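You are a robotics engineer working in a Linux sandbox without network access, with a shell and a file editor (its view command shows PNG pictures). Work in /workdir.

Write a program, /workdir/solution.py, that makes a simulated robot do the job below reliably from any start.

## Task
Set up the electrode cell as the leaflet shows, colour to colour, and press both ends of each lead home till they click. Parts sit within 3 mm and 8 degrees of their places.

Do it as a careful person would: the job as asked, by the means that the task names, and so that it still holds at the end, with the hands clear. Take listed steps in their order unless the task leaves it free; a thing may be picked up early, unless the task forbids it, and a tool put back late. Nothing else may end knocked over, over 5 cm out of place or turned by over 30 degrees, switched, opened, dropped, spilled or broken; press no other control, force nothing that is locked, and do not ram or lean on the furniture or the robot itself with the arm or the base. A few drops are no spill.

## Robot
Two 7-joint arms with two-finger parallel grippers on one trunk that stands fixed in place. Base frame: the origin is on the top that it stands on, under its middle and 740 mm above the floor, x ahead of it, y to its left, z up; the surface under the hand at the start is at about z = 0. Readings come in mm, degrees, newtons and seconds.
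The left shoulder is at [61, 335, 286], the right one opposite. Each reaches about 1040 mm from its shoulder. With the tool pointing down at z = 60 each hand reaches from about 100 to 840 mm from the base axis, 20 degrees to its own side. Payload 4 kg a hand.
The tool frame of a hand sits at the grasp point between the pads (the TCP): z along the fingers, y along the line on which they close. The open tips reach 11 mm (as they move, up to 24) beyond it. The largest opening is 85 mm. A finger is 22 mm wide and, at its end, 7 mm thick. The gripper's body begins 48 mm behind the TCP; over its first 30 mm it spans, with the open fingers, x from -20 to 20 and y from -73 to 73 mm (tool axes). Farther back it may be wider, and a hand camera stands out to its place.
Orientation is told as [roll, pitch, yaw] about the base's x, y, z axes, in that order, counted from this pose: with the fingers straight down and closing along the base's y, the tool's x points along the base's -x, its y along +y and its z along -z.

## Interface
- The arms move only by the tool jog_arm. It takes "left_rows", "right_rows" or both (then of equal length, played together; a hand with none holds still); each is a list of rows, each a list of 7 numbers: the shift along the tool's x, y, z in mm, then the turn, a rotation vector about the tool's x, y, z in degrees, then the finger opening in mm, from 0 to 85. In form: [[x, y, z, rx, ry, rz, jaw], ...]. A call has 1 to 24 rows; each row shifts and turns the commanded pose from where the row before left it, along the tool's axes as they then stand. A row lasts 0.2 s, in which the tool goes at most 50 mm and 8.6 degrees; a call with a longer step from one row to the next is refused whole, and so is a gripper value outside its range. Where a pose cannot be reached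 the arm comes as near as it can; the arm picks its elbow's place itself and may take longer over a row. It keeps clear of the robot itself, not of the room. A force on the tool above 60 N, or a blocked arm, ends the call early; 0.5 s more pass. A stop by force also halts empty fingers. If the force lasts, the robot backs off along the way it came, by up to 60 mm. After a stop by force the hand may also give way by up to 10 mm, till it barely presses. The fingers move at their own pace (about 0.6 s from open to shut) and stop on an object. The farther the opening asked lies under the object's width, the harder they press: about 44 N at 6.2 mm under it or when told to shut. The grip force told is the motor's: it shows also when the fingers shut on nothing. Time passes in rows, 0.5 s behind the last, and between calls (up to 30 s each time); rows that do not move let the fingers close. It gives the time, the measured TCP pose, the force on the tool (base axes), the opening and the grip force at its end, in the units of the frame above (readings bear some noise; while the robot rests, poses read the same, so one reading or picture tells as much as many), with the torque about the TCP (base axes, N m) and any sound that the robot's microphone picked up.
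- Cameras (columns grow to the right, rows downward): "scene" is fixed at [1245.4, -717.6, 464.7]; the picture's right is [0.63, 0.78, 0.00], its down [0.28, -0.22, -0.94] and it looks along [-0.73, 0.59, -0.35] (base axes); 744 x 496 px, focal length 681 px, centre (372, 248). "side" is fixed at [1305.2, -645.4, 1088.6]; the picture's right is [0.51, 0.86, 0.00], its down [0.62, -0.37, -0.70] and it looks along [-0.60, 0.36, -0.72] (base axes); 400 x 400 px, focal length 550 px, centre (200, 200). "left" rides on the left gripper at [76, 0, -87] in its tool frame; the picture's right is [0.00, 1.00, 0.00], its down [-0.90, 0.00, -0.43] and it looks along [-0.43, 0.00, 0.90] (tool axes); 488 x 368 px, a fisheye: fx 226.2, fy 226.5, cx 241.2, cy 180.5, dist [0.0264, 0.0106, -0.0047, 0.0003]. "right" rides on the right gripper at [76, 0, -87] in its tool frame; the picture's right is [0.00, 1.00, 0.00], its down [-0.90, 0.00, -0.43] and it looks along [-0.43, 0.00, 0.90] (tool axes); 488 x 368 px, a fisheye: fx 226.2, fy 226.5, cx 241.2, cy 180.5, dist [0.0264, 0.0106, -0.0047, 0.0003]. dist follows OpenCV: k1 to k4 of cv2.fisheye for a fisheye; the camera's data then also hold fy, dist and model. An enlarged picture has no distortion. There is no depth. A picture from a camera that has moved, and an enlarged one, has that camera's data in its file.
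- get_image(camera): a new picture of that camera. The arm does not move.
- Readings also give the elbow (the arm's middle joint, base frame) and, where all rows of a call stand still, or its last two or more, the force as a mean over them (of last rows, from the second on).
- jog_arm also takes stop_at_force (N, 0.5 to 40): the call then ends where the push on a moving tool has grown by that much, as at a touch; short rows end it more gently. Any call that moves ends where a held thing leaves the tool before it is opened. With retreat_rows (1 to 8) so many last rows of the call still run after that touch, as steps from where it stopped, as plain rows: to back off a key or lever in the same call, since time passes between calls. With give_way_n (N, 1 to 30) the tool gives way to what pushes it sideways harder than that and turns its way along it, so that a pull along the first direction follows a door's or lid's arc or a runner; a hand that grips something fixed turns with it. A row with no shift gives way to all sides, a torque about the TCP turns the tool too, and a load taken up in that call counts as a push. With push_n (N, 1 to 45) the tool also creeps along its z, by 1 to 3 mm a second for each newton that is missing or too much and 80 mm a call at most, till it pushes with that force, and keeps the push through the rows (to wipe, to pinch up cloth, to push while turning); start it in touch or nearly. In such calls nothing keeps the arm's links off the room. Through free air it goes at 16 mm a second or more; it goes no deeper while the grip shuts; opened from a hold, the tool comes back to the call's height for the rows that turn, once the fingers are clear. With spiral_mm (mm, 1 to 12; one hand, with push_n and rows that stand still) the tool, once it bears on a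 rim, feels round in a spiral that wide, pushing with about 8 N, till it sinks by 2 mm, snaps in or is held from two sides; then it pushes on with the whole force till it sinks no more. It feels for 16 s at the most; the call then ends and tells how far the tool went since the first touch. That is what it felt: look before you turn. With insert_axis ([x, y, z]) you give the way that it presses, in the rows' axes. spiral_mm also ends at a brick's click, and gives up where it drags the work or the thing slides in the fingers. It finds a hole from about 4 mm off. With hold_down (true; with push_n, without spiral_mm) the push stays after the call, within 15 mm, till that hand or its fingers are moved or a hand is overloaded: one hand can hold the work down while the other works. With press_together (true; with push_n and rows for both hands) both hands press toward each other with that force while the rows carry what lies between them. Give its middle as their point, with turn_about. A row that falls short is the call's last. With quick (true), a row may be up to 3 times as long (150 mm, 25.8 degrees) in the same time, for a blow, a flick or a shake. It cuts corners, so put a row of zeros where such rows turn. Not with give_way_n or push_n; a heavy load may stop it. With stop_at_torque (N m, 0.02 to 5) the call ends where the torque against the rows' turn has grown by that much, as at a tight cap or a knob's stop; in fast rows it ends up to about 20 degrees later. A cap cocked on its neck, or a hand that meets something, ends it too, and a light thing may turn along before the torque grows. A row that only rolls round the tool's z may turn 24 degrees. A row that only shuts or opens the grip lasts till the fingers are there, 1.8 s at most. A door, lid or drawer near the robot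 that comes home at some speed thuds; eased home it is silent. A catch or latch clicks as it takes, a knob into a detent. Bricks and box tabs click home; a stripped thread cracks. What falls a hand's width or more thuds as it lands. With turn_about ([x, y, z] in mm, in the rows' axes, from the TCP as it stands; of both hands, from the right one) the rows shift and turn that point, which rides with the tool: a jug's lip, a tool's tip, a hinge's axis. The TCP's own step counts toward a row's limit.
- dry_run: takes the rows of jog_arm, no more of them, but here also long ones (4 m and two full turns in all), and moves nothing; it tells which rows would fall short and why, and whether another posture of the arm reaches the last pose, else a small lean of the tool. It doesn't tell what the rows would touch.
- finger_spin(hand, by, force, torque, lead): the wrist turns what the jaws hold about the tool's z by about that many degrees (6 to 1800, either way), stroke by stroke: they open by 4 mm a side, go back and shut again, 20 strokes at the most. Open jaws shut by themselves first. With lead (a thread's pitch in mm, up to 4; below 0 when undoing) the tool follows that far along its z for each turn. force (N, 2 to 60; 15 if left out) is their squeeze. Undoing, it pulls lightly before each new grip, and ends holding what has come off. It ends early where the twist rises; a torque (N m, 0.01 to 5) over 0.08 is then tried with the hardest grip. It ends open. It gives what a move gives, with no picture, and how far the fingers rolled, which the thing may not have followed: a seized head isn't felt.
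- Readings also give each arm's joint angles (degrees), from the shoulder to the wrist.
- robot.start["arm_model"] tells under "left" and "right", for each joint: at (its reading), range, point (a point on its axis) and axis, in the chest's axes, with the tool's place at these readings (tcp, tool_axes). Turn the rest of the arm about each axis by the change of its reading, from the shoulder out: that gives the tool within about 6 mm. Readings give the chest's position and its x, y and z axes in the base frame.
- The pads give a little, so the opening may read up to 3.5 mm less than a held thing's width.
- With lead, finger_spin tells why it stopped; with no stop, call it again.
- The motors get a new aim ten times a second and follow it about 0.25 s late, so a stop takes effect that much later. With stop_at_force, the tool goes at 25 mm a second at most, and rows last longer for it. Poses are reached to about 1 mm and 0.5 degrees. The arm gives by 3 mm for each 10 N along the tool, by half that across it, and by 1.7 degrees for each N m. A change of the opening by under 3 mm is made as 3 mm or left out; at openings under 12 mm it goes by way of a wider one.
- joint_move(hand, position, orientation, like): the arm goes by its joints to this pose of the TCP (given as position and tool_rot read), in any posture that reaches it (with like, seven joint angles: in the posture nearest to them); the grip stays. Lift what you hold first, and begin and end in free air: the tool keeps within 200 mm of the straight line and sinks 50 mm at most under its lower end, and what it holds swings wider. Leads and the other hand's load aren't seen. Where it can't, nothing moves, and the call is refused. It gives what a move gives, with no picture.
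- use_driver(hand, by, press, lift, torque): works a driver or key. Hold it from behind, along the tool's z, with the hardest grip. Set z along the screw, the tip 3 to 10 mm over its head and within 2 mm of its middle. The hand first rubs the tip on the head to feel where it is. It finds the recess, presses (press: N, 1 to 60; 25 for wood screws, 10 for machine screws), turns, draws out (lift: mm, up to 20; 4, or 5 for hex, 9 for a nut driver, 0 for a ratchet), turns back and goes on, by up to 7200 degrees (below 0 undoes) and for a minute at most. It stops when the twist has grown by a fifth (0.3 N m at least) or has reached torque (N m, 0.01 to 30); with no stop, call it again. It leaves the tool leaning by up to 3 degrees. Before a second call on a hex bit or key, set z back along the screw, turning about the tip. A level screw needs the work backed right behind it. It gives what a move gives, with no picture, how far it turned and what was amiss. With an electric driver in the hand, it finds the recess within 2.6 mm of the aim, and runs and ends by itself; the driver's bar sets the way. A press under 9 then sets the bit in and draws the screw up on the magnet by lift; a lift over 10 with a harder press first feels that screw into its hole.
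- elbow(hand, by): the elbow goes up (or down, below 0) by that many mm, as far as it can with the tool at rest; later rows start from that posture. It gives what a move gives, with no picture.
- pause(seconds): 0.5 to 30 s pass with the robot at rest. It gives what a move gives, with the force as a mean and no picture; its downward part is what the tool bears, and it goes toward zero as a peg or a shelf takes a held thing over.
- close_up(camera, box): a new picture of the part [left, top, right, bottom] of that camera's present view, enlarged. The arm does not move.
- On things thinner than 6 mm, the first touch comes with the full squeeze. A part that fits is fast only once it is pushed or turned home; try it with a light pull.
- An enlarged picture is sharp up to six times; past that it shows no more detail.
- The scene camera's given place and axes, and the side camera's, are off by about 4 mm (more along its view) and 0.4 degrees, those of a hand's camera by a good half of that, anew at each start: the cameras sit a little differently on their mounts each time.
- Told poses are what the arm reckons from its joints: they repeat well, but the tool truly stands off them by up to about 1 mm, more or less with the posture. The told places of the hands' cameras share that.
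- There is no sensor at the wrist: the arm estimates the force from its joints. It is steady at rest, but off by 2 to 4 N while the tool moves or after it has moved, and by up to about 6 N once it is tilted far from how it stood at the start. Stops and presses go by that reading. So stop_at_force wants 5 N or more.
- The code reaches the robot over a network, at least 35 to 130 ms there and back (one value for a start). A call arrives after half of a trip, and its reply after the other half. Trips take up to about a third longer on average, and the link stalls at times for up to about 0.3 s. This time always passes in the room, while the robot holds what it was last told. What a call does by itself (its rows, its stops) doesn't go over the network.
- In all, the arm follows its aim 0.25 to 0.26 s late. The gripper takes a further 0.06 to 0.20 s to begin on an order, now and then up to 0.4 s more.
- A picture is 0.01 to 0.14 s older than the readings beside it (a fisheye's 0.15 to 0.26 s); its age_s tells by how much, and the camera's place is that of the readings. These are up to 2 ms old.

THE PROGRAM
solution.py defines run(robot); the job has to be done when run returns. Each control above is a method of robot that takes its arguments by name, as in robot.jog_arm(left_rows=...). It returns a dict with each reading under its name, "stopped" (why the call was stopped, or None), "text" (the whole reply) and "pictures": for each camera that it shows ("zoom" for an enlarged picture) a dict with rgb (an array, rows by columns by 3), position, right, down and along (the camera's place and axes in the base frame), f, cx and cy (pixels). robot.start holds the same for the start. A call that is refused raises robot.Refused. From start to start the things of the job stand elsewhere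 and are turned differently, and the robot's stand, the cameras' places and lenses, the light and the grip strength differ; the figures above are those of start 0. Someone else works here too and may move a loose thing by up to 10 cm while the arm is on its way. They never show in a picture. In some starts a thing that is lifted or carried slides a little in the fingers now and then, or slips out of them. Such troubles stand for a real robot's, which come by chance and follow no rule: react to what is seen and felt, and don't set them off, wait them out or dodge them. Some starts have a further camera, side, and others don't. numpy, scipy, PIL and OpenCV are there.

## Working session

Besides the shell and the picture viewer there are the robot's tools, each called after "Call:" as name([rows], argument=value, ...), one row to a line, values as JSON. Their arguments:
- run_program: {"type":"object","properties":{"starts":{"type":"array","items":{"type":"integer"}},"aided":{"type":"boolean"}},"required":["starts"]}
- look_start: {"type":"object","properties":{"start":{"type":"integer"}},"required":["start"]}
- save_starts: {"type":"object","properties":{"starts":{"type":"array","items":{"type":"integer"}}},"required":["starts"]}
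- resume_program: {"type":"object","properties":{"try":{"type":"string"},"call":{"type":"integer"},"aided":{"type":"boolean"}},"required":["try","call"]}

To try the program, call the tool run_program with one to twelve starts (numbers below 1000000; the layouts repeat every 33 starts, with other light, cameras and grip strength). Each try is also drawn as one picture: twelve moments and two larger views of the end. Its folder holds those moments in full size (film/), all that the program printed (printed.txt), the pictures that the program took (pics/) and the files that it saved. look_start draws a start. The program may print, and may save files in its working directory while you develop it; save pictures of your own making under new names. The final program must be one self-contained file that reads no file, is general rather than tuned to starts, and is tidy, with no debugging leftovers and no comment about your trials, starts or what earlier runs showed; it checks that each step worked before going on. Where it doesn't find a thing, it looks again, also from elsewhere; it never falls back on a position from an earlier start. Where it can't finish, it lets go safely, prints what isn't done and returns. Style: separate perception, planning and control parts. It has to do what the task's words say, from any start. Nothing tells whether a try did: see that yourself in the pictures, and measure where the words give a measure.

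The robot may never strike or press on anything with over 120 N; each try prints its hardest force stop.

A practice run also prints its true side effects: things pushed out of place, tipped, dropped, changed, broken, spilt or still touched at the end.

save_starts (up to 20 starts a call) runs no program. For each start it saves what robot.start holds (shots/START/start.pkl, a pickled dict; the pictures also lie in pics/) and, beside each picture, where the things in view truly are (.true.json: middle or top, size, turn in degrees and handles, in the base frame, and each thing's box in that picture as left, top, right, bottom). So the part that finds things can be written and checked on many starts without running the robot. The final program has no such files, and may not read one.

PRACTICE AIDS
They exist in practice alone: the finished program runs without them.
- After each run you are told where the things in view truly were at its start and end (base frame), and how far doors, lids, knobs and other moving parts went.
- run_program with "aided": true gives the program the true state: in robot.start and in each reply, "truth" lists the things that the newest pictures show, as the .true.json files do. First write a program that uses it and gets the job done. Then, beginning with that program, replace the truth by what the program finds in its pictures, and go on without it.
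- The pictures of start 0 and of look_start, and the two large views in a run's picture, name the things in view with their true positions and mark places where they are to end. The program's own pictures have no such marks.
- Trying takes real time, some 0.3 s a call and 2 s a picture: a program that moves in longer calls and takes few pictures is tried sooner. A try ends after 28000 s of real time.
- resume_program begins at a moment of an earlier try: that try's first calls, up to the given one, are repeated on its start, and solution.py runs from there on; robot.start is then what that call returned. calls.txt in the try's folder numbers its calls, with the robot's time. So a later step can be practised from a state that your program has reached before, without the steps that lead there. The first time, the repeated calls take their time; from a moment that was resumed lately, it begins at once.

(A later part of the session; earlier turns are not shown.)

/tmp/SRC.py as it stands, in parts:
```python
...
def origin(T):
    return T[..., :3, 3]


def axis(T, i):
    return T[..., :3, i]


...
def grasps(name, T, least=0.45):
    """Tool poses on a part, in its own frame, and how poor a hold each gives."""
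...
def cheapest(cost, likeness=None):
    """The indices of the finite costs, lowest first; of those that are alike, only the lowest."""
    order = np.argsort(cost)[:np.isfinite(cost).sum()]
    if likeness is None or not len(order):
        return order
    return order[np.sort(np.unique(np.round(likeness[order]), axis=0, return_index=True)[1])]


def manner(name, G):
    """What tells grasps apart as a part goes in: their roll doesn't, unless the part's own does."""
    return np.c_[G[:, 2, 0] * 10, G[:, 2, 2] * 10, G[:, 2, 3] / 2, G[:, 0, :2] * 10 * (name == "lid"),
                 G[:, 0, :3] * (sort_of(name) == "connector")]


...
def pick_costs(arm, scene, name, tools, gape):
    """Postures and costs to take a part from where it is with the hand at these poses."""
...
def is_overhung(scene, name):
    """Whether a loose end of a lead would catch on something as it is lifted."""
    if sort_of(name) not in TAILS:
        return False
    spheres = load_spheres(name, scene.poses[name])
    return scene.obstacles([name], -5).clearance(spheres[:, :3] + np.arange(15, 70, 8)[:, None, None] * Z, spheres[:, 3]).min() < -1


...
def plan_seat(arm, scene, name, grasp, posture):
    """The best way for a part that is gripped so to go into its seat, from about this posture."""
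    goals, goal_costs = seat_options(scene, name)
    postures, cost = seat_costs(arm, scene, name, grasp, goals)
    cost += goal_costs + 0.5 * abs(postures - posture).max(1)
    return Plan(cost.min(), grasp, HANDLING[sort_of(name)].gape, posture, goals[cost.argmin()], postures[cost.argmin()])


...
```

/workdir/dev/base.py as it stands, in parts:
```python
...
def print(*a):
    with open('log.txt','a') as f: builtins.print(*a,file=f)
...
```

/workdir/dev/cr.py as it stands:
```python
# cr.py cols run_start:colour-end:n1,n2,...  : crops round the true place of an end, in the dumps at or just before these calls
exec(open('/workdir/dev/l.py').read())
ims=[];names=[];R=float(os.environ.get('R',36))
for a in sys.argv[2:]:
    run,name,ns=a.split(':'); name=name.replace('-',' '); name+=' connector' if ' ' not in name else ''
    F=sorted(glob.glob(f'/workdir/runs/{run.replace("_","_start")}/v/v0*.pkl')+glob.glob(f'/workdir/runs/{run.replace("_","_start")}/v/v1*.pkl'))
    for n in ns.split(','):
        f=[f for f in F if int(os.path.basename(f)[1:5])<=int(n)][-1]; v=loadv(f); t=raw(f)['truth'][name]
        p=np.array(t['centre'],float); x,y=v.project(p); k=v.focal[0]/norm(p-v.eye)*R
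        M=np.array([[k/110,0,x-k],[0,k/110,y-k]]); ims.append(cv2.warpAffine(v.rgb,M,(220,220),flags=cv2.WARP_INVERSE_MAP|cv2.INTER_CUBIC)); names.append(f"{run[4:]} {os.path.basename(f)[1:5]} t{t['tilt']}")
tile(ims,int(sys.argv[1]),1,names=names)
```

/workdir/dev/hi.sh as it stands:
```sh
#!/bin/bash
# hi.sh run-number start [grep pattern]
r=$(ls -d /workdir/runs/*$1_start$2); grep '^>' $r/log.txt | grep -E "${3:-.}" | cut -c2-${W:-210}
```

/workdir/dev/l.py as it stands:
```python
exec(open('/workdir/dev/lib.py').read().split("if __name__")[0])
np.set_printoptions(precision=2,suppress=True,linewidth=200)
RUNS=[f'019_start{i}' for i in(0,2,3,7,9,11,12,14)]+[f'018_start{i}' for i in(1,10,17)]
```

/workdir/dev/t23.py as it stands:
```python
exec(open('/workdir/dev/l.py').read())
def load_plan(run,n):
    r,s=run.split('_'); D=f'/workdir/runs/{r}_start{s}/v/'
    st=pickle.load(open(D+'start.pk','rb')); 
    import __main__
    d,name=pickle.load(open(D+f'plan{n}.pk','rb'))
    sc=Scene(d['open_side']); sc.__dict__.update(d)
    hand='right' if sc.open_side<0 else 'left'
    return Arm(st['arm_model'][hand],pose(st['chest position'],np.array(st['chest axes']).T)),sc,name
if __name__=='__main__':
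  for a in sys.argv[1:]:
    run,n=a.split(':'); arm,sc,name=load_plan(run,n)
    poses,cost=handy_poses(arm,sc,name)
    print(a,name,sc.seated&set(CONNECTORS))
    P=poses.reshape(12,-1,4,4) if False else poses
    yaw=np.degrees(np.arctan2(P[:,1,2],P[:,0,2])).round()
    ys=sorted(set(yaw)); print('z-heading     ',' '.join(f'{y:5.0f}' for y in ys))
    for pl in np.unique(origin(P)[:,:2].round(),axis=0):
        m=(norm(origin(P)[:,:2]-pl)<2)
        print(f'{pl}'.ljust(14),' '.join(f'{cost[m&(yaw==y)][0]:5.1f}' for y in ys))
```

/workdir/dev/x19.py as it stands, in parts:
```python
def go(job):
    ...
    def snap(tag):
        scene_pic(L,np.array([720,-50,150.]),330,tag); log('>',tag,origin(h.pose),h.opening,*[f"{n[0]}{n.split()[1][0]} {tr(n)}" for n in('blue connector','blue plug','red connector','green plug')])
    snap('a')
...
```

```bash
cd /workdir; cat src/d_motion.py
```

```text
# ======================================================================================
# Planning
# ======================================================================================

class Arm:
    """Kinematics of one arm."""

    UPPER, FORE, WRIST = 421.0, 314.0, 310.0
    SWIVELS = np.array([0.0, -22, 22, -45, 45, -70, 70])

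    def __init__(self, model, chest):
        self.limits = np.radians(model["range"])
        self.limits[3, 0] = np.radians(12)                # never quite stretched
        self.axes = unit(model["axis"]) @ chest[:3, :3].T
        self.points = carry(chest, model["point"])
        self.tool = chest @ pose(model["tcp"], np.array(model["tool_axes"]).T)
        self.tool, self.points, self.axes = self.forward(-np.radians(model["at"]))
        self.shoulder = np.r_[self.points[0, :2], self.points[1, 2]]
        self.base = frame(Z, np.cross(self.axes[1], Z))
        self.signs = np.sign([a @ self.base[:, 2 - i % 2] for i, a in enumerate(self.axes)])

    def forward(self, q):
        """Tool pose, and a point and the direction of each joint's axis."""
        turns = turn(self.axes, np.degrees(q))
        joints = pose(self.points - (turns @ self.points[..., None])[..., 0], turns)
        T, points, axes = np.eye(4), [], []
        for i in range(7):
            T = T @ joints[..., i, :, :]
            points.append(carry(T, self.points[i]))
            axes.append(T[..., :3, :3] @ self.axes[i])
        return T @ self.tool, np.stack(points, -2), np.stack(axes, -2)

    def solve(self, T, q, rounds=4):
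        """The joint angles nearest to q that reach T, and by how much they miss it."""
        for _ in range(rounds):
            now, points, axes = self.forward(q)
            error = np.r_[(origin(T) - origin(now)) / 300, np.radians(rotvec(T[:3, :3] @ now[:3, :3].T))]
            J = np.c_[np.cross(axes, origin(now) - points) / 300, axes].T
            step = J.T @ np.linalg.solve(J @ J.T + 3e-4 * np.eye(6), error)
            q = q + step * min(1.0, 0.3 / max(abs(step).max(), 1e-9))
        return q, 300 * norm(error)

    def slack(self, q):
        """Degrees from each joint to its nearer end."""
        return np.degrees(np.minimum(q - self.limits[:, 0], self.limits[:, 1] - q))

    def follow(self, q, path, slack=3.0):
        """The joint angles along a path of poses, or None if the arm can't follow it."""
        slack = np.minimum(slack, self.slack(q) - 0.5)
        track = []
        for T in path:
            q, miss = self.solve(T, q, 3)
            if miss > 3 or (self.slack(q) < slack).any():
                return None
            track.append(q)
        return np.array(track)

    def postures(self, T):
        """Joint angles for each swivel of the elbow and either bend of the wrist; the elbows."""
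        reach = (origin(T) - self.WRIST * axis(T, 2) - self.shoulder)[..., None, :] @ self.base
        length = norm(reach)[..., None]
        u = reach / length
        along = np.minimum((length ** 2 + self.UPPER ** 2 - self.FORE ** 2) / (2 * length), self.UPPER - 1e-3)
        up = unit(Z - u * u[..., 2:])
        swivel = np.radians(self.SWIVELS)[:, None]
        out = up * np.cos(swivel) + np.cross(u, up) * np.sin(swivel)
        elbow = u * along + out * np.sqrt(self.UPPER ** 2 - along ** 2)
        upper, fore = unit(elbow), unit(reach - elbow)
        hinge = unit(np.cross(out, u)) * self.signs[3]
        a1 = np.degrees(np.arctan2(upper[..., 1], upper[..., 0]))
        a2, a4 = angle(upper, Z), angle(upper, fore) * self.signs[3]
        R = turn(Z, a1) @ turn(Y, a2)
        hinge = (hinge[..., None, :] @ R)[..., 0, :]
        a3 = np.degrees(np.arctan2(-hinge[..., 0], hinge[..., 1]))
        R = R @ turn(Z, a3) @ turn(Y, a4)
        back = abs(a3) > 110                              # the same place with the shoulder leaning back
        a1, a2, a3 = a1 + 180 * back, np.where(back, -a2, a2), a3 + 180 * back
        W = R.swapaxes(-1, -2) @ self.base.T @ T[..., None, :3, :3] @ self.tool[:3, :3].T @ self.base
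        a5 = np.degrees(np.arctan2(W[..., 1, 2], W[..., 0, 2]))
        a6 = np.degrees(np.arccos(np.clip(W[..., 2, 2], -1, 1)))
        a7 = np.degrees(np.arctan2(W[..., 2, 1], -W[..., 2, 0]))
        q = np.concatenate([np.stack([a1, a2, a3, a4, a5, a6, a7], -1),
                            np.stack([a1, a2, a3, a4, a5 + 180, -a6, a7 + 180], -1)], -2)
        return np.radians((q * self.signs + 180) % 360 - 180), elbow @ self.base.T + self.shoulder

    def raised(self, T, height):
        """A pose lifted to at least this height, and drawn in as far as the arm's length asks."""
        T = shifted(T, Z * max(0.0, height - T[2, 3]))
        reach = origin(T) - self.WRIST * axis(T, 2) - self.shoulder
        excess = norm(reach[:2]) - np.sqrt(max((self.UPPER + self.FORE - 13) ** 2 - reach[2] ** 2, 0))
        return shifted(T, -unit(reach * [1, 1, 0]) * max(excess, 0))

    def links(self, elbow, wrist):
        """Spheres round the upper arm and the forearm."""
        s = np.linspace(0, 1, 6)[:-1, None]
        elbow, wrist = elbow[..., None, :], wrist[..., None, :]
        parts = np.broadcast_arrays(elbow + 0.7 * s * (self.shoulder - elbow), elbow + (s + 0.1) * (wrist - elbow))
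        return np.concatenate(parts, -2), 65.0

    def spheres(self, q):
        T, points, _ = self.forward(q)
        return self.links(points[..., 3, :], origin(T) - self.WRIST * axis(T, 2))

    def best_postures(self, stations, world, play=1.2):
        """For rows of poses, each to be passed in one posture: its joint angles and its cost."""
        q, elbow = self.postures(stations)
        slack = self.slack(q).min(1)
        wrist = origin(stations) - self.WRIST * axis(stations, 2)
        room = np.tile(world.clearance(*self.links(elbow, wrist[..., None, :])).min(1), 2)
        cost = (np.exp(-np.maximum(slack, 0) / 12).sum(-1) * 3 + np.tile(abs(self.SWIVELS), 2) / 45
                + (abs(q[:, 0, :, 4]) / 2.5) ** 4 + np.exp(-np.maximum(room, 0) / 25))
        cost[(slack.min(-1) < 6) | (room < 0) | (np.ptp(q, axis=1).max(-1) > play)] = np.inf
        best, rows = cost.argmin(1), np.arange(len(q))
        return q[rows, 0, best], cost[rows, best]


FINGERS = box([-14, 14], [-60, 60], [-60, 26])          # where they may be, in the tool frame


def hand_spheres(opening, load=None):
    """Spheres that cover gripper, camera, wrist and what is held: centres (tool frame), radii."""
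    face, tip = opening / 2, tip_reach(opening)
    knuckle, corner = (face + 7.5, tip - 44.5), (face + 25.5, tip - 51)
    crank = np.array([55.2, -63.5]) + opening / 85 * np.array([6.9, -23.8])
    rows = []
    for start, end, count, xs, radius in [
            ((face + 3.5, tip - 3.5), (face + 3.5, tip - 34), 6, (-7.5, 0, 7.5), 3.5),
            ((face + 9.5, tip - 10.5), (face + 9.5, tip - 38), 5, (-3, 3), 4.2),
            (knuckle, corner, 3, (-7, 7), 9), (corner, crank, 4, (-6, 6), 11),
            (crank, (30.6, -83.5), 2, (0,), 17), (knuckle, (13.2, -77.5), 3, (-12, 12), 10)]:
        for y, z in np.linspace(start, end, count):
            rows += [(x, side * y, z, radius) for x in xs for side in (-1, 1)]
    rows += [(0, y, -82, 25) for y in (-20, 20)] + [(0, 0, z, 49) for z in (-122, -150)]
    rows += [(0, 0, z, 58) for z in (-190, -230, -270, -310)]
    rows += [(-41, y, z, 20) for y in (-7, 7) for z in (-99, -113)] + [(79, 0, -102, 27), (52, 0, -115, 22)]
    rows = np.array(rows) if load is None else np.r_[rows, load]
    return rows[:, :3], rows[:, 3]


def swing(A, B, s, long_way):
    """Rotations between those of two poses: the tool's z swings over while it rolls evenly."""
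    hinge, degrees = unit(np.cross(axis(A, 2), axis(B, 2))), angle(axis(A, 2), axis(B, 2))
    rest = (turn(hinge, degrees) @ A[:3, :3]).T @ B[:3, :3]
    roll = np.degrees(np.arctan2(rest[1, 0], rest[0, 0]))
    roll -= 360 * np.sign(roll) * long_way
    return turn(hinge, s * degrees) @ A[:3, :3] @ turn(Z, s * roll), degrees + abs(roll)


def plan_route(arm, world, spheres, start, q, stations, posture, cruise):
    """Ways to the first of the stations, from where the arm can go on through the others.

    Each way is a list of legs: (poses, None) for rows, (pose, joint angles) for a joint move.
    """
    goal = stations[0]
    onward = np.concatenate([[goal]] + [straight(a, b) for a, b in zip(stations, stations[1:])])
    need = np.minimum(12.0, world.room(np.array([start, goal]), spheres) - 1)
    below = max((spheres[1] - spheres[0] @ T[2, :3]).max() for T in (start, goal))
    lowest = max(min(start[2, 3], goal[2, 3]), cruise + below)
    heights = [lowest] + [h for h in (110, 160, 200, 240, 290, 350, 420, 480) if h > lowest + 15]

    def clear(tools, track=None):
        off = origin(tools)[:, None] - origin(np.array([start, goal]))
        wanted = need + 0.15 * norm(off[..., :2]) + np.minimum(0.15 * abs(off[..., 2]), np.maximum(2 - need, 0))
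        wanted = np.minimum(12.0, wanted.min(1))
        return ((world.room(tools, spheres) >= wanted).all()
                and (track is None or world.clearance(*arm.spheres(track)).min() > -8))

    def vertical(A, B):
        return straight(A, B, 20) if gap(A, B)[0] > 1e-6 else np.zeros((0, 4, 4))

    for long_way in (False, True):
        tries = 0
        for height in heights:
            A, B = arm.raised(start, height), arm.raised(goal, height)
            count = int(np.ceil(max(1, gap(A, B)[0] / 21, swing(A, B, 1.0, long_way)[1] / 4)))
            s = np.arange(1, count + 1) / count
            across = pose(origin(A) + s[:, None] * (origin(B) - origin(A)), swing(A, B, s, long_way)[0])
            legs = [vertical(start, A), across, vertical(B, goal)]
            if tries < 2 and clear(np.concatenate(legs)):
                tries += 1
                rows = np.concatenate([leg[::-2][::-1] for leg in legs])
                track = arm.follow(q, np.concatenate([rows, onward]))
                if track is not None and world.clearance(*arm.spheres(track)).min() > -8:
                    yield [(rows, None)]
                    break
    for height, detours in [*((height, 0) for height in heights), *((height, 40) for height in heights[1::2])]:
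        A, B = arm.raised(start, height), arm.raised(goal, height)
        up, down = vertical(start, A), vertical(B, goal)
        rise, sink = arm.follow(q, [start, *up]), arm.follow(arm.solve(goal, posture, 12)[0], [goal, *vertical(goal, B)])
        if rise is None or sink is None or not clear(np.concatenate([[goal], up, down])):
            continue
        bends = np.random.default_rng(0).normal(0, 0.35, (detours, 7)) if detours else np.zeros((1, 7))
        for bend in bends[np.argsort(norm(bends))]:
            track = np.linspace(rise[-1], sink[-1], 49) + bend * abs(np.sin(np.linspace(0, np.pi, 49)))[:, None] ** 0.7
            tools = arm.forward(track)[0]
            if (not detours or arm.slack(track[3:-3]).min() > 5) and clear(tools[1:-1], track):
                chord = np.linspace(origin(A), origin(B), 49)
                wide = norm(origin(tools) - chord).max() > 140 or tools[:, 2, 3].min() < min(A[2, 3], B[2, 3]) - 35
                spans = [(i, i + 5) for i in range(3, 44, 8)] if detours else [(12, 25), (28, 41)] if wide else []
                stops = [i + abs(track[i:j, 5]).clip(0, 0.3).argmax() for i, j in spans]          # not with a straight wrist
                yield [(up, None), *((tools[i], track[i]) for i in stops), (B, sink[-1]), (down, None)]
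                break


def plan_escape(arm, world, spheres, q):
    """For an arm that finds no way on: a joint move to somewhere near, higher up and with its joints more free.
    Gives the pose and the posture, or None if there is little to gain."""
    track = np.linspace(q, q + np.random.default_rng(0).normal(0, 0.25, (400, 7)), 9, axis=1)
    tools = arm.forward(track)[0]
    room, height = world.room(tools, spheres), tools[..., 2, 3]
    slack = np.minimum(arm.slack(track).min(-1), np.degrees(abs(track[..., 5])))
    freedom = np.minimum(slack, 35) + np.minimum(height, 330) / 20 - norm(origin(tools - tools[0, 0])) / 40
    safe = (room > min(room[0, 0] - 1, 25)) & (height > height[0, 0] - 3) & (world.clearance(*arm.spheres(track)) > -8)
    gain = (freedom[:, -1] - freedom[:, 0]) * safe.all(1)
    return (tools[gain.argmax(), -1], track[gain.argmax(), -1]) if gain.max() > 10 else None


def plan_view(arm, world, q, target, distance, steepness=(90, 75, 60), avoid=(), dislike=None, spare=18.0):
    """Hand poses and postures to see a target from, best first, and not along the ways to avoid.
    What is to dislike about other ways is told by a function."""
    bearing, elevation, roll = grid(np.arange(0, 360, 30), steepness, np.arange(0, 360, 30))
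    way = heading(bearing, elevation)
    cost = abs(elevation - steepness[0]) / (25 if len(steepness) > 2 else 3)
    keep = world.in_sight(target + way * distance, target, spare) & ((elevation < 90) | (bearing == 0))
    for other in avoid:
        keep &= angle(way, other) > 28
    way, roll, cost = way[keep], roll[keep], cost[keep]
    if dislike and len(way):
        ways, which = np.unique(way, axis=0, return_inverse=True)
        cost += dislike(ways)[which.ravel()]
    R = frame(-way, X) @ turn(Z, roll) @ turn(Y, np.interp(distance, [200, 250, 380], [17, 7, 3]))
    tools = pose(target + way * distance - R @ origin(CAMERA), R)
    room = world.room(tools, hand_spheres(85))
    tools, cost = tools[room > 14], cost[room > 14]
    if not len(tools):
        return []
    postures, strain = arm.best_postures(tools[:, None], world)
    cost += strain + abs(postures - q).max(-1) * 1.2
    return [(tools[i], postures[i]) for i in np.argsort(cost)[:4] if np.isfinite(cost[i])]
```

```bash
cd /workdir; dev/hi.sh 055 86 'red conn' | grep -E 'plan_|take|hoist|let_go|attempt|insert' | sed -E 's/red connector//; s/ +/ /g' | cut -c1-170 | head -70
```

```text
 #507 plan_fetch = Plan(inf) 
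 #513 plan_hoist = Hoist(8.0 at [ 468.4 -301. 46.3] hang 144 to [ 691. -257.7 168.5]) 
 #528 hoist 
 #540 plan_install = Plan(inf) 
 #540 plan_fetch = Plan(70.5 tilt 45 G[ -5.3 -20.5 18.7] to [ 751. -257.7 7.5]z[-0.68, -0.73, 0.0]y137.2) 
 #540 plan_hoist = Hoist(inf) 
 #550 take TROUBLE the red connector has slipped out true#550 [600, -204, 28] y45 t87
#550 attempt TROUBLE the red connector has slipped out true#550 [600, -204, 28] y45 t87
#551 attempt TROUBLE the arm was stopped on its way true#551 [603, -202, 8] y51 t90
 #576 plan_install = Plan(inf) 
 #576 plan_fetch = Plan(71.9 tilt 124 G[ 15. -19.2 -2.1] to [ 691. -257.7 7.5]z[-0.76, 0.65, 0.0]y49.6) 
 #582 plan_hoist = Hoist(inf) 
 #591 take 
 #600 let_go [ 691.3 -257.7 7.9]z[-0.76, 0.65, -0.0]y49.8 true#600 [680, -253, 10] y2 t92 
 #609 plan_install = Plan(20.6 tilt -90 G[ 6.1 21.4 -10.5] to [ 521.1 -130.2 147.5]z[0.0, -0.01, 1.0]y-139.5) 
 #609 plan_fetch = Plan(8.3 tilt -165 G[ 4.8 24. -4. ] to [ 691. -257.7 7.5]z[-0.01, 1.0, 0.0]y-179.7) 
 #618 take 
 #627 let_go [ 691.1 -256.9 7.9]z[-0.01, 1.0, 0.0]y-179.4 true#627 [684, -251, 9] y-12 t90 
 #636 plan_install = Plan(17.4 tilt -90 G[ 12.7 -14.9 -10.5] to [ 521.1 -130.2 147.5]z[0.0, -0.01, 1.0]y-24.5) 
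 #636 plan_fetch = Plan(7.0 tilt -165 G[ 20.5 -13.7 -3.5] to [ 691. -257.7 7.5]z[0.18, 0.98, 0.0]y-10.1) 
 #645 take 
 #654 let_go [ 692.2 -258.5 6.8]z[0.18, 0.98, -0.0]y-10.0 true#654 [683, -246, 8] y-9 t90 
 #663 plan_install = Plan(67.8 tilt -90 G[ 10.7 -20. -12.5] to [ 521.1 -130.2 147.5]z[0.0, -0.01, 1.0]y-9.5) 
 #672 take TROUBLE something is under the fingers true#672 [683, -246, 8] y-9 t90
#672 attempt TROUBLE something is under the fingers true#672 [683, -246, 8] y-9 t90
 #693 plan_install = Plan(68.9 tilt 90 G[ 5.8 -18.1 -10.5] to [ 521.1 -130.2 147.5]z[0.0, -0.01, 1.0]y5.5) 
 #693 plan_fetch = Plan(6.6 tilt -165 G[ 10.4 -21.5 -5. ] to [ 691. -257.7 7.5]z[0.16, 0.99, 0.0]y-9.1) 
 #702 take 
 #711 let_go [ 691.7 -257.8 8.3]z[0.15, 0.99, 0.01]y-8.9 true#711 [682, -252, 8] y-21 t90 
 #720 plan_install = Plan(68.6 tilt 90 G[ 7. -18.9 -10.5] to [ 521.1 -130.2 147.5]z[0.0, -0.01, 1.0]y0.5) 
 #720 plan_fetch = Plan(5.4 tilt 126 G[ 14. -19.9 -1.4] to [ 691. -257.7 7.5]z[-0.21, 0.98, 0.0]y12.2) 
 #729 take 
 #738 let_go [ 690.7 -257.1 5.4]z[-0.21, 0.98, -0.01]y12.5 true#738 [681, -254, 8] y-18 t90 
 #747 plan_install = Plan(68.8 tilt 90 G[ 6.4 -18.2 -10.5] to [ 521.1 -130.2 147.5]z[0.0, -0.01, 1.0]y5.5) 
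 #747 plan_fetch = Plan(5.2 tilt -165 G[ 11.9 -20.9 -3.9] to [ 691. -257.7 7.5]z[0.25, 0.97, 0.0]y-14.5) 
 #756 take 
 #765 let_go [ 690.7 -257.5 8.4]z[0.26, 0.97, 0.0]y-14.8 true#765 [684, -253, 8] y-28 t90 
 #774 plan_install = Plan(69.9 tilt 90 G[ 1.3 -18.9 -10.5] to [ 521.1 -130.2 147.5]z[0.0, -0.01, 1.0]y20.5) 
 #782 take TROUBLE something is under the fingers true#782 [681, -253, 8] y-23 t90
#782 attempt TROUBLE something is under the fingers true#782 [681, -253, 8] y-23 t90
 #803 plan_install = Plan(70.0 tilt -75 G[ 7.2 -19.7 -4.9] to [ 521.1 -130.2 147.5]z[0.0, -0.01, 1.0]y5.5) 
 #803 plan_fetch = Plan(5.3 tilt 127 G[ 13.9 -20. -1.4] to [ 691. -257.7 7.5]z[-0.18, 0.98, 0.0]y10.6) 
 #812 take 
 #821 let_go [ 691.4 -257.6 6.3]z[-0.18, 0.98, -0.0]y10.6 true#821 [679, -256, 8] y-22 t90 
 #830 plan_install = Plan(70.0 tilt -75 G[ 6.9 -19.8 -4.9] to [ 521.1 -130.2 147.5]z[0.0, -0.01, 1.0]y5.5) 
 #830 plan_fetch = Plan(5.3 tilt 125 G[ 13.7 -20.1 -1.2] to [ 691. -257.7 7.5]z[-0.2, 0.98, 0.0]y11.8) 
 #839 take 
 #848 let_go [ 692.5 -257.8 7.7]z[-0.21, 0.98, -0.0]y12.0 true#848 [687, -256, 8] y-24 t90 
 #857 plan_install = Plan(22.2 tilt -90 G[ 6.1 -18. -10.5] to [ 521.1 -130.2 147.5]z[0.0, -0.01, 1.0]y0.5) 
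 #857 plan_fetch = Plan(5.5 tilt 166 G[ 8.1 -21.4 -8.4] to [ 691. -257.7 7.5]z[-0.07, 1.0, 0.0]y3.9) 
 #866 take 
 #875 let_go [ 691.4 -257.9 7.1]z[-0.07, 1.0, -0.0]y3.9 true#875 [689, -255, 8] y-25 t90 
 #884 plan_install = Plan(21.5 tilt -75 G[ 1.4 -20.9 -4.9] to [ 521.1 -130.2 147.5]z[0.0, -0.01, 1.0]y20.5) 
 #893 take TROUBLE something is under the fingers true#893 [684, -254, 8] y-26 t90
#893 attempt TROUBLE something is under the fingers true#893 [684, -254, 8] y-26 t90
 #914 plan_install = Plan(22.8 tilt -90 G[ 0.7 -22.8 -10.5] to [ 521.1 -130.2 147.5]z[0.0, -0.01, 1.0]y15.5) 
 #914 plan_fetch = Plan(16.8 tilt 131 G[ 10.5 -22. -1.9] to [ 691. -257.7 7.5]z[-0.13, 0.99, 0.0]y7.7) 
 #920 plan_hoist = Hoist(19.4 at [ 683. -266. 35.8] hang 72 to [ 751. -257.7 96.5]) 
 #929 take 
 #938 let_go [ 690.2 -258.1 7.3]z[-0.14, 0.99, -0.0]y7.8 true#938 [691, -250, 12] y21 t135 
 #947 plan_install = Plan(inf) 
 #947 plan_fetch = Plan(inf) 
 #953 plan_hoist = Hoist(inf) 
#953 attempt TROUBLE the hand can't get at the red connector true#953 [691, -250, 12] y21 t135
 #974 plan_install = Plan(18.6 tilt -30 G[15. -4. 14.5] to [ 521.1 -130.2 147.5]z[0.0, -0.01, 1.0]y-29.5) 
 #974 plan_fetch = Plan(22.4 tilt 50 G[14.8 -5.8 15.8] to [ 691. -257.7 7.5]z[-0.28, -0.96, 0.0]y163.5) 
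 #980 plan_hoist = Hoist(4.6 at [ 668.2 -246.6 46.7] hang 52 to [ 751. -297.7 76.5]) 
 #994 hoist 
 #1006 plan_install = Plan(9.2 tilt -90 G[ 8.9 -16.8 -10.5] to [ 521.1 -130.2 147.5]z[0.0, -0.01, 1.0]y-9.5) 
 #1006 plan_fetch = Plan(5.1 tilt 105 G[ 9.2 -17.2 -15.7] to [ 691. -297.7 7.5]z[0.16, 0.99, 0.0]y-9.3) 
```

```bash
cd /workdir; R=90 python3 dev/cr.py 4 055_86:red:657,714,741,1000; dev/hi.sh 055 76 'conn' | grep -E 'plan_|take|hoist|let_go|attempt|insert' | sed -E 's/ connector//; s/ +/ /g; s/G\[[^]]*\] //; s/z\[[^]]*\]//' | cut -c1-130 | grep -E 'blue' | head -60
```

```text
 #291 plan_install blue = Plan(inf) 
 #291 plan_fetch blue = Plan(inf) 
 #297 plan_hoist blue = Hoist(inf) 
#297 attempt blue TROUBLE the hand can't get at the blue connector true#297 [845, -44, 8] y78 t90
 #318 plan_install blue = Plan(inf) 
 #318 plan_fetch blue = Plan(inf) 
 #324 plan_hoist blue = Hoist(inf) 
#324 attempt blue TROUBLE the hand can't get at the blue connector true#324 [845, -44, 8] y78 t90
 #477 plan_install blue = Plan(inf) 
 #477 plan_fetch blue = Plan(inf) 
 #483 plan_hoist blue = Hoist(inf) 
#483 attempt blue TROUBLE the hand can't get at the blue connector true#483 [845, -44, 8] y78 t90
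 #505 plan_install blue = Plan(inf) 
 #505 plan_fetch blue = Plan(10.9 tilt 120 to [ 559.7 -297.8 7.5]y17.1) 
 #514 take blue 
 #523 let_go blue [ 559.9 -298.3 7.9]y17.1 true#523 [564, -297, 8] y50 t90 
 #532 plan_install blue = Plan(inf) 
 #532 plan_fetch blue = Plan(8.3 tilt 75 to [ 739.6 -257.4 7.5]y-40.6) 
 #541 take blue 
 #550 let_go blue [ 739.8 -257.1 8.9]y-40.4 true#550 [739, -268, 10] y6 t90 
 #587 plan_install blue = Plan(inf) 
 #587 plan_fetch blue = Plan(8.8 tilt -90 to [ 679.6 -257.5 7.5]y-24.8) 
 #597 take blue 
 #606 let_go blue [ 679.6 -258.2 7.5]y-24.7 true#606 [680, -259, 10] y-22 t91 
 #615 plan_install blue = Plan(inf) 
#615 attempt blue TROUBLE the hand can't get at the blue connector true#615 [680, -259, 10] y-22 t91
 #660 plan_install blue = Plan(inf) 
 #660 plan_fetch blue = Plan(8.8 tilt -90 to [ 679.6 -257.5 7.5]y-21.5) 
 #669 take blue 
 #678 let_go blue [ 680. -257.9 9.1]y-21.3 true#678 [682, -259, 11] y-17 t93 
 #687 plan_fetch blue = Plan(inf) 
 #693 plan_hoist blue = Hoist(3.7 at [ 687.9 -268.5 47.2] hang 52 to [ 799.7 -297.3 76.5]) 
 #707 hoist blue 
 #719 plan_install blue = Plan(inf) 
 #719 plan_fetch blue = Plan(9.6 tilt 120 to [ 679.7 -297.5 7.5]y26.6) 
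 #729 take blue 
 #738 let_go blue [ 680.2 -297.4 7.6]y26.5 true#738 [680, -295, 10] y28 t90 
 #747 plan_install blue = Plan(11.5 tilt -90 to [ 569.5 -105.5 147.1]y105.5) 
 #759 take blue TROUBLE the fingers don't hold the blue connector true#759 [661, -289, 9] y12 t88
#759 attempt blue TROUBLE the fingers don't hold the blue connector true#759 [661, -289, 9] y12 t88
 #780 plan_install blue = Plan(inf) 
 #780 plan_fetch blue = Plan(50.5 tilt 58 to [ 679.6 -257.5 7.5]y-22.4) 
 #786 plan_hoist blue = Hoist(4.3 at [ 686.2 -289.5 32.2] hang 52 to [ 739.7 -297.4 76.5]) 
 #800 hoist blue 
 #812 plan_install blue = Plan(inf) 
 #812 plan_fetch blue = Plan(8.8 tilt 90 to [ 679.6 -257.5 7.5]y-23.0) 
 #821 take blue 
 #830 let_go blue [ 679.8 -257.8 7.8]y-22.8 true#830 [681, -259, 9] y-21 t90 
 #839 plan_fetch blue = Plan(8.9 tilt -75 to [ 679.6 -257.5 7.5]y-20.7) 
 #848 take blue 
 #857 let_go blue [ 680.4 -257.6 7.7]y-20.9 true#857 [682, -259, 10] y-21 t91 
 #866 plan_install blue = Plan(inf) 
#866 attempt blue TROUBLE the hand can't get at the blue connector true#866 [682, -259, 10] y-21 t91
 #887 plan_install blue = Plan(inf) 
 #887 plan_fetch blue = Plan(9.0 tilt -90 to [ 679.6 -257.5 7.5]y-17.8) 
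 #896 take blue 
 #905 let_go blue [ 680.2 -257.9 7.7]y-17.9 true#905 [681, -259, 10] y-16 t91 
 #914 plan_fetch blue = Plan(9.2 tilt 105 to [ 679.6 -257.5 7.5]y-14.6) 
 #923 take blue 
 #932 let_go blue [ 680. -256.6 7.7]y-14.4 true#932 [682, -257, 10] y-11 t91 
```

View /tmp/v.png

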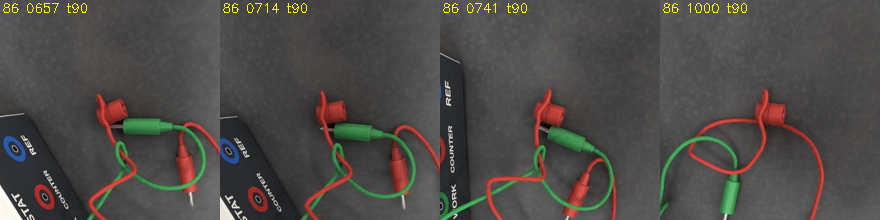

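```bash
cd /workdir; R=50 python3 dev/cr.py 6 055_76:blue:609,612,615,833,836,839; cat dev/t26.py; dev/hi.sh 055 76 'inspect_end blue conn' | cut -c1-150 | sed -n '5,12p'
```

```text
exec(open('/workdir/dev/t23.py').read().split("if __name__")[0])
for a in sys.argv[1:]:
    run,n=a.split(':'); arm,sc,name=load_plan(run,n); T=sc.poses[name]
    G,h=grasps(name,T,0.2); print(a,origin(T),axis(T,2),'tail',axis(T,0),len(G),is_overhung(sc,name))
    p,c=pick_costs(arm,sc,name,T@G,22); print(' pick finite',np.isfinite(c).sum(),(c+h).min()); t=time.time()
    hp=handy_poses(arm,sc,name); print(" ideal",hp[1].min()); f=plan_fetch(arm,sc,name,*hp); print(' fetch',f.cost,f.goal is not None and (origin(f.goal),np.degrees(np.arctan2(f.goal[1,2],f.goal[0,2])).round()),'install',plan_install(arm,sc,name).cost,f'{time.time()-t:.1f}s')
 #505 inspect_end blue connector = True [843.8 -47.1   7.3]z[0.97, -0.22, -0.05]y76.9 d[-0.  -0.6  0.2] true#505 [845, -44, 8] y78 t90 cpu3
 #532 inspect_end blue connector = True [ 561.3 -300.2    7.5]z[0.76, -0.65, -0.05]y49.0 d[ 1.4 -1.9 -0.4] true#532 [564, -297, 8] y50 t90 
 #566 inspect_end blue connector = False [ 807.2 -130.4   -1. ]z[0.36, 0.93, 0.04]y157.0 d[ 67.4 126.7  -9.9] true#566 [739, -268, 10] y6 t90 cpu6
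 #587 inspect_end blue connector = True [ 735.3 -268.5    7.5]z[0.09, -0.99, -0.05]y3.1  true#587 [739, -268, 10] y6 t90 cpu9
 #615 inspect_end blue connector = True [ 676.7 -257.7    7.3]z[-0.36, -0.93, -0.02]y-22.2 d[-2.8  0.6 -0.1] true#615 [680, -259, 10] y-22 t91 
 #639 inspect_end blue connector = False [ 741.2 -171.2   37.1]z[-0.79, 0.08, -0.6]y51.2 d[64.4 86.4 29.7] true#639 [680, -259, 10] y-22 t91 cpu4
 #660 inspect_end blue connector = True [ 677.3 -257.6    6.8]z[-0.37, -0.93, 0.05]y-19.8  true#660 [680, -259, 10] y-22 t91 cpu8
 #687 inspect_end blue connector = True [ 679.5 -258.8    7.8]z[-0.19, -0.98, -0.07]y-17.2 d[-0.5 -0.9 -1.3] true#687 [682, -259, 11] y-17 t93 cpu4
```

View /tmp/v.png

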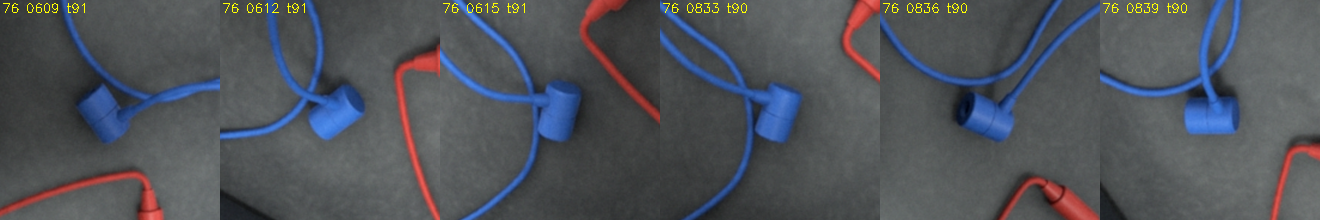

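```bash
cd /workdir; cat dev/t23.py | head -12; cat > dev/t48.py <<'EOF'
exec(open('/workdir/dev/t23.py').read().split("if __name__")[0])
for a in sys.argv[1:]:
    run,n=a.split(':'); arm,sc,name=load_plan(run,n); T=sc.poses[name]
    G,h=grasps(name,T); print(a,origin(T),axis(T,2),'tail',axis(T,0),len(G),is_overhung(sc,name),'seated',[s for s in sc.seated if 'conn' in s])
    p,c=pick_costs(arm,sc,name,T@G,22); c=c+h; print(' pick finite',np.isfinite(c).sum(),c.min())
    for i in cheapest(c,manner(name,G))[:400]:
        pl=plan_seat(arm,sc,name,G[i],p[i]); tilt=np.degrees(np.arctan2(np.hypot(G[i][0,2],G[i][1,2]),-G[i][2,2]))
        if tilt<107: print('  ',round(c[i],1),'tilt',round(tilt),origin(G[i]),'y',axis(G[i],1),round(pl.cost,1))
EOF
python3 dev/t48.py 055_76:615 | head -30
```

```text
exec(open('/workdir/dev/l.py').read())
def load_plan(run,n):
    r,s=run.split('_'); D=f'/workdir/runs/{r}_start{s}/v/'
    st=pickle.load(open(D+'start.pk','rb')); 
    import __main__
    d,name=pickle.load(open(D+f'plan{n}.pk','rb'))
    sc=Scene(d['open_side']); sc.__dict__.update(d)
    hand='right' if sc.open_side<0 else 'left'
    return Arm(st['arm_model'][hand],pose(st['chest position'],np.array(st['chest axes']).T)),sc,name
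if __name__=='__main__':
  for a in sys.argv[1:]:
    run,n=a.split(':'); arm,sc,name=load_plan(run,n)
055_76:615 [ 676.73 -257.67    7.35] [-0.36 -0.93 -0.02] tail [ 0.71 -0.29  0.64] 34 False seated ['red connector', 'green connector']
 pick finite 32 4.956716692090806
   5.0 tilt 90 [ 12.1   14.62 -10.5 ] y [ 0.77 -0.64 -0.  ] inf
   5.0 tilt 90 [ 12.1   14.62 -10.5 ] y [-0.77  0.64  0.  ] inf
   5.4 tilt 90 [12.12 14.65 -8.5 ] y [ 0.77 -0.64 -0.  ] inf
   5.4 tilt 90 [12.12 14.65 -8.5 ] y [-0.77  0.64  0.  ] inf
   5.7 tilt 90 [ 10.9   19.19 -10.5 ] y [ 0.87 -0.49 -0.  ] inf
   5.7 tilt 90 [ 10.9   19.19 -10.5 ] y [-0.87  0.49  0.  ] inf
   6.2 tilt 90 [10.92 19.22 -8.5 ] y [ 0.87 -0.49 -0.  ] inf
   6.2 tilt 90 [10.92 19.22 -8.5 ] y [-0.87  0.49  0.  ] inf
   6.7 tilt 90 [ 12.08  14.59 -12.5 ] y [ 0.77 -0.64 -0.  ] inf
   6.7 tilt 90 [ 12.08  14.59 -12.5 ] y [-0.77  0.64  0.  ] inf
   6.9 tilt 75 [13.35 16.13 -6.89] y [ 0.77 -0.64 -0.  ] inf
   6.9 tilt 75 [13.35 16.13 -6.89] y [-0.77  0.64  0.  ] inf
   7.5 tilt 90 [ 10.88  19.16 -12.5 ] y [ 0.87 -0.49 -0.  ] inf
   7.5 tilt 90 [ 10.88  19.16 -12.5 ] y [-0.87  0.49  0.  ] inf
   8.0 tilt 105 [ 13.16  15.91 -14.03] y [-0.77  0.64  0.  ] inf
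   8.4 tilt 75 [13.32 16.1  -8.9 ] y [ 0.77 -0.64 -0.  ] inf
   8.4 tilt 75 [13.32 16.1  -8.9 ] y [-0.77  0.64  0.  ] inf
   8.7 tilt 90 [ 12.05  14.57 -14.5 ] y [ 0.77 -0.64 -0.  ] inf
   8.8 tilt 90 [ 12.05  14.57 -14.5 ] y [-0.77  0.64  0.  ] inf
   9.2 tilt 105 [ 13.14  15.88 -16.02] y [-0.77  0.64  0.  ] inf
   9.5 tilt 90 [ 10.87  19.12 -14.5 ] y [ 0.87 -0.49 -0.  ] inf
   9.5 tilt 90 [ 10.87  19.12 -14.5 ] y [-0.87  0.49  0.  ] inf
   10.5 tilt 60 [13.43 16.23 -4.34] y [-0.77  0.64  0.  ] inf
   10.5 tilt 60 [13.43 16.23 -4.34] y [ 0.77 -0.64 -0.  ] inf
```

```bash
cd /workdir; python3 dev/t26.py 055_76:291 055_76:477 055_76:505; R=50 python3 dev/cr.py 6 055_76:blue:285,288,291,499,502,505
```

```text
055_76:291 [844.12 -46.86   6.79] [ 0.98 -0.17 -0.04] tail [0.17 0.98 0.14] 108 False
 pick finite 0 inf
 ideal 7.911214453822924
 fetch inf False install inf 1.6s
055_76:477 [843.83 -46.56   7.12] [ 0.96 -0.27  0.05] tail [0.27 0.96 0.01] 70 False
 pick finite 0 inf
 ideal 8.203031195938058
 fetch inf False install inf 1.7s
055_76:505 [843.82 -47.11   7.35] [ 0.97 -0.22 -0.05] tail [0.23 0.97 0.05] 136 False
 pick finite 4 8.67920158834903
 ideal 8.245408390640868
 fetch 10.943504479246386 (array([ 559.71, -297.77,    7.5 ]), np.float64(-73.0)) install inf 2.3s
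```

View /tmp/v.png

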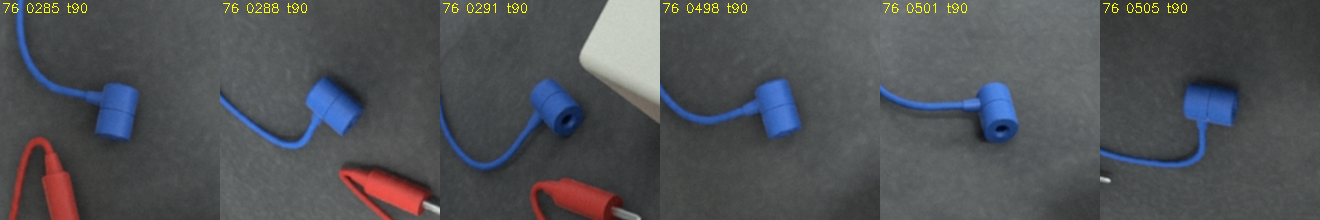

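```bash
cd /workdir; cat dev/t43.py; python3 dev/t43.py 055_104:390 2>&1 | tail -5; grep -n "class Trouble" -A3 src/*.py; head -30 src/a_geometry.py; sed -n 48,75p src/i_job.py; sed -n 205,222p src/h_worker.py
```

```text
exec(open('/workdir/dev/l.py').read())
for f in sorted(glob.glob('/workdir/runs/05[5-9]*/v/route*.pk')+glob.glob('/workdir/runs/048*/v/route*.pk')):
    D=os.path.dirname(f)+'/'; d=pickle.load(open(f,'rb')); w=Obstacles(d['solids'],0)
    st=pickle.load(open(D+'start.pk','rb')); arm=Arm(st['arm_model'][d['hand']],pose(st['chest position'],np.array(st['chest axes']).T))
    t=time.time(); legs=next(plan_route(arm,w,d['sp'],d['start'],d['q'],d['st'],d['po'],d['cruise']),None)
    print(f[14:].replace('/v/',' '),d['hand'],origin(d['start']).round(),origin(d['st'][0]).round(),legs and [origin(T).round().astype(int).tolist() for T,l in legs if l is not None],f'{time.time()-t:.1f}s')
055_start72 route336.pk right [ 532. -327.  350.] [ 549. -104.  173.] [[549, -104, 200]] 0.1s
055_start93 route142.pk right [191. -72. 277.] [ -41. -177.  101.] [[130, -76, 258], [41, -114, 221], [-3, -158, 195], [-21, -190, 178], [-28, -203, 168], [-36, -198, 162], [-41, -177, 160]] 0.4s
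055_start93 route156.pk right [   1. -212.   52.] [ 450. -121.  140.] [[-2, -217, 266], [-14, -196, 231], [-10, -149, 220], [35, -84, 227], [143, -32, 246], [314, -44, 272], [450, -121, 290]] 0.7s
055_start93 route164.pk right [ -18. -195.   71.] [ 370. -104.  366.] [[-2, -215, 135], [17, -222, 171], [36, -207, 199], [74, -173, 229], [147, -133, 268], [260, -108, 323], [370, -104, 366]] 0.2s
055_start94 route477.pk right [ 334. -101.  391.] [  27. -140.  407.] [[275, -118, 397], [177, -153, 367], [120, -189, 356], [92, -212, 360], [76, -212, 374], [54, -187, 398], [27, -140, 420]] 0.1s
src/a_geometry.py:27:class Trouble(Exception):
src/a_geometry.py-28-    """A step didn't work out; it may be tried again."""
src/a_geometry.py-29-
src/a_geometry.py-30-
"""Set up the electrode cell as its leaflet shows.

The glass goes into the ring, the magnet into the glass, the lid on top with its fork round the
rod, the gas tube and the electrodes into the holes of their colours, the connectors onto the
electrodes and the plugs into their sockets.

The file has five parts: geometry, perception, planning, control and the job itself.
Lengths are in mm, angles in degrees (joint angles in radians), poses are 4 x 4 matrices.
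"""
import re
from contextlib import contextmanager, nullcontext, suppress
from typing import NamedTuple

import cv2
import numpy as np
from scipy import ndimage
from scipy.spatial.transform import Rotation

# ======================================================================================
# Geometry
# ======================================================================================

X, Y, Z = np.eye(3)
DOWN = np.diag([-1.0, 1.0, -1.0])       # the tool's axes at roll = pitch = yaw = 0


class Trouble(Exception):
    """A step didn't work out; it may be tried again."""


        if least < direct:
            self.worker.fetch(name, fetch)
        return least < direct

    def shake_out(self, name):
        """Lift a lead whole by this end and lay it out afresh."""
        scene, arm = self.scene, self.hand.arm
        self.observer.locate(name)
        plan = plan_fetch(arm, scene, name, *handy_poses(arm, scene, name))
        if plan.cost == np.inf:
            raise Trouble(f"the hand can't get at the {name}")
        self.worker.fetch(name, plan, whole=True)

    def unwedge(self):
        """A connector that lies on a fold of its cable springs away at a touch, unless its lead is held."""
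        for _ in range(4):
            for name in CONNECTORS:
                with suppress(Trouble):
                    self.observer.locate(name)
            if not self.scene.wedged:
                return
            plug_name = other_end(min(self.scene.wedged))
            try:
                self.shake_out(plug_name)
            except Trouble:
                self.worker.put_back(plug_name)

    def pick(self, name):
            hand.grip(30)
            hand.go(backed(hand.aim, 50), 15)

    def lay_out(self, name, plan):
        """Lift a lead clear by the end that is held, and let its other end down in the open, slowly so that it
        doesn't swing. Otherwise that end would be dragged against the potentiostat."""
        hand, scene, other = self.hand, self.scene, other_end(name)
        for stops, posture in plan_layout(hand.arm, scene, name, self.held, plan):
            if hand.travel(scene.obstacles(), stops, posture, scene.cruise()):
                for stop, tool in enumerate(stops[1:]):
                    self.check_grip(name)
                    if stop == 2 and name in scene.threaded:
                        self.helper.unthread(hand.pose @ self.held)
                    hand.go(tool, 14)
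                    scene.poses[other] = pose(carry(tool @ self.held, DROOP[sort_of(name)]) * [1, 1, 0]) @ KINDS[other].rests[0].attitude
                    scene.lifted.add(colour_of(name))
                return self.check_grip(name)
```

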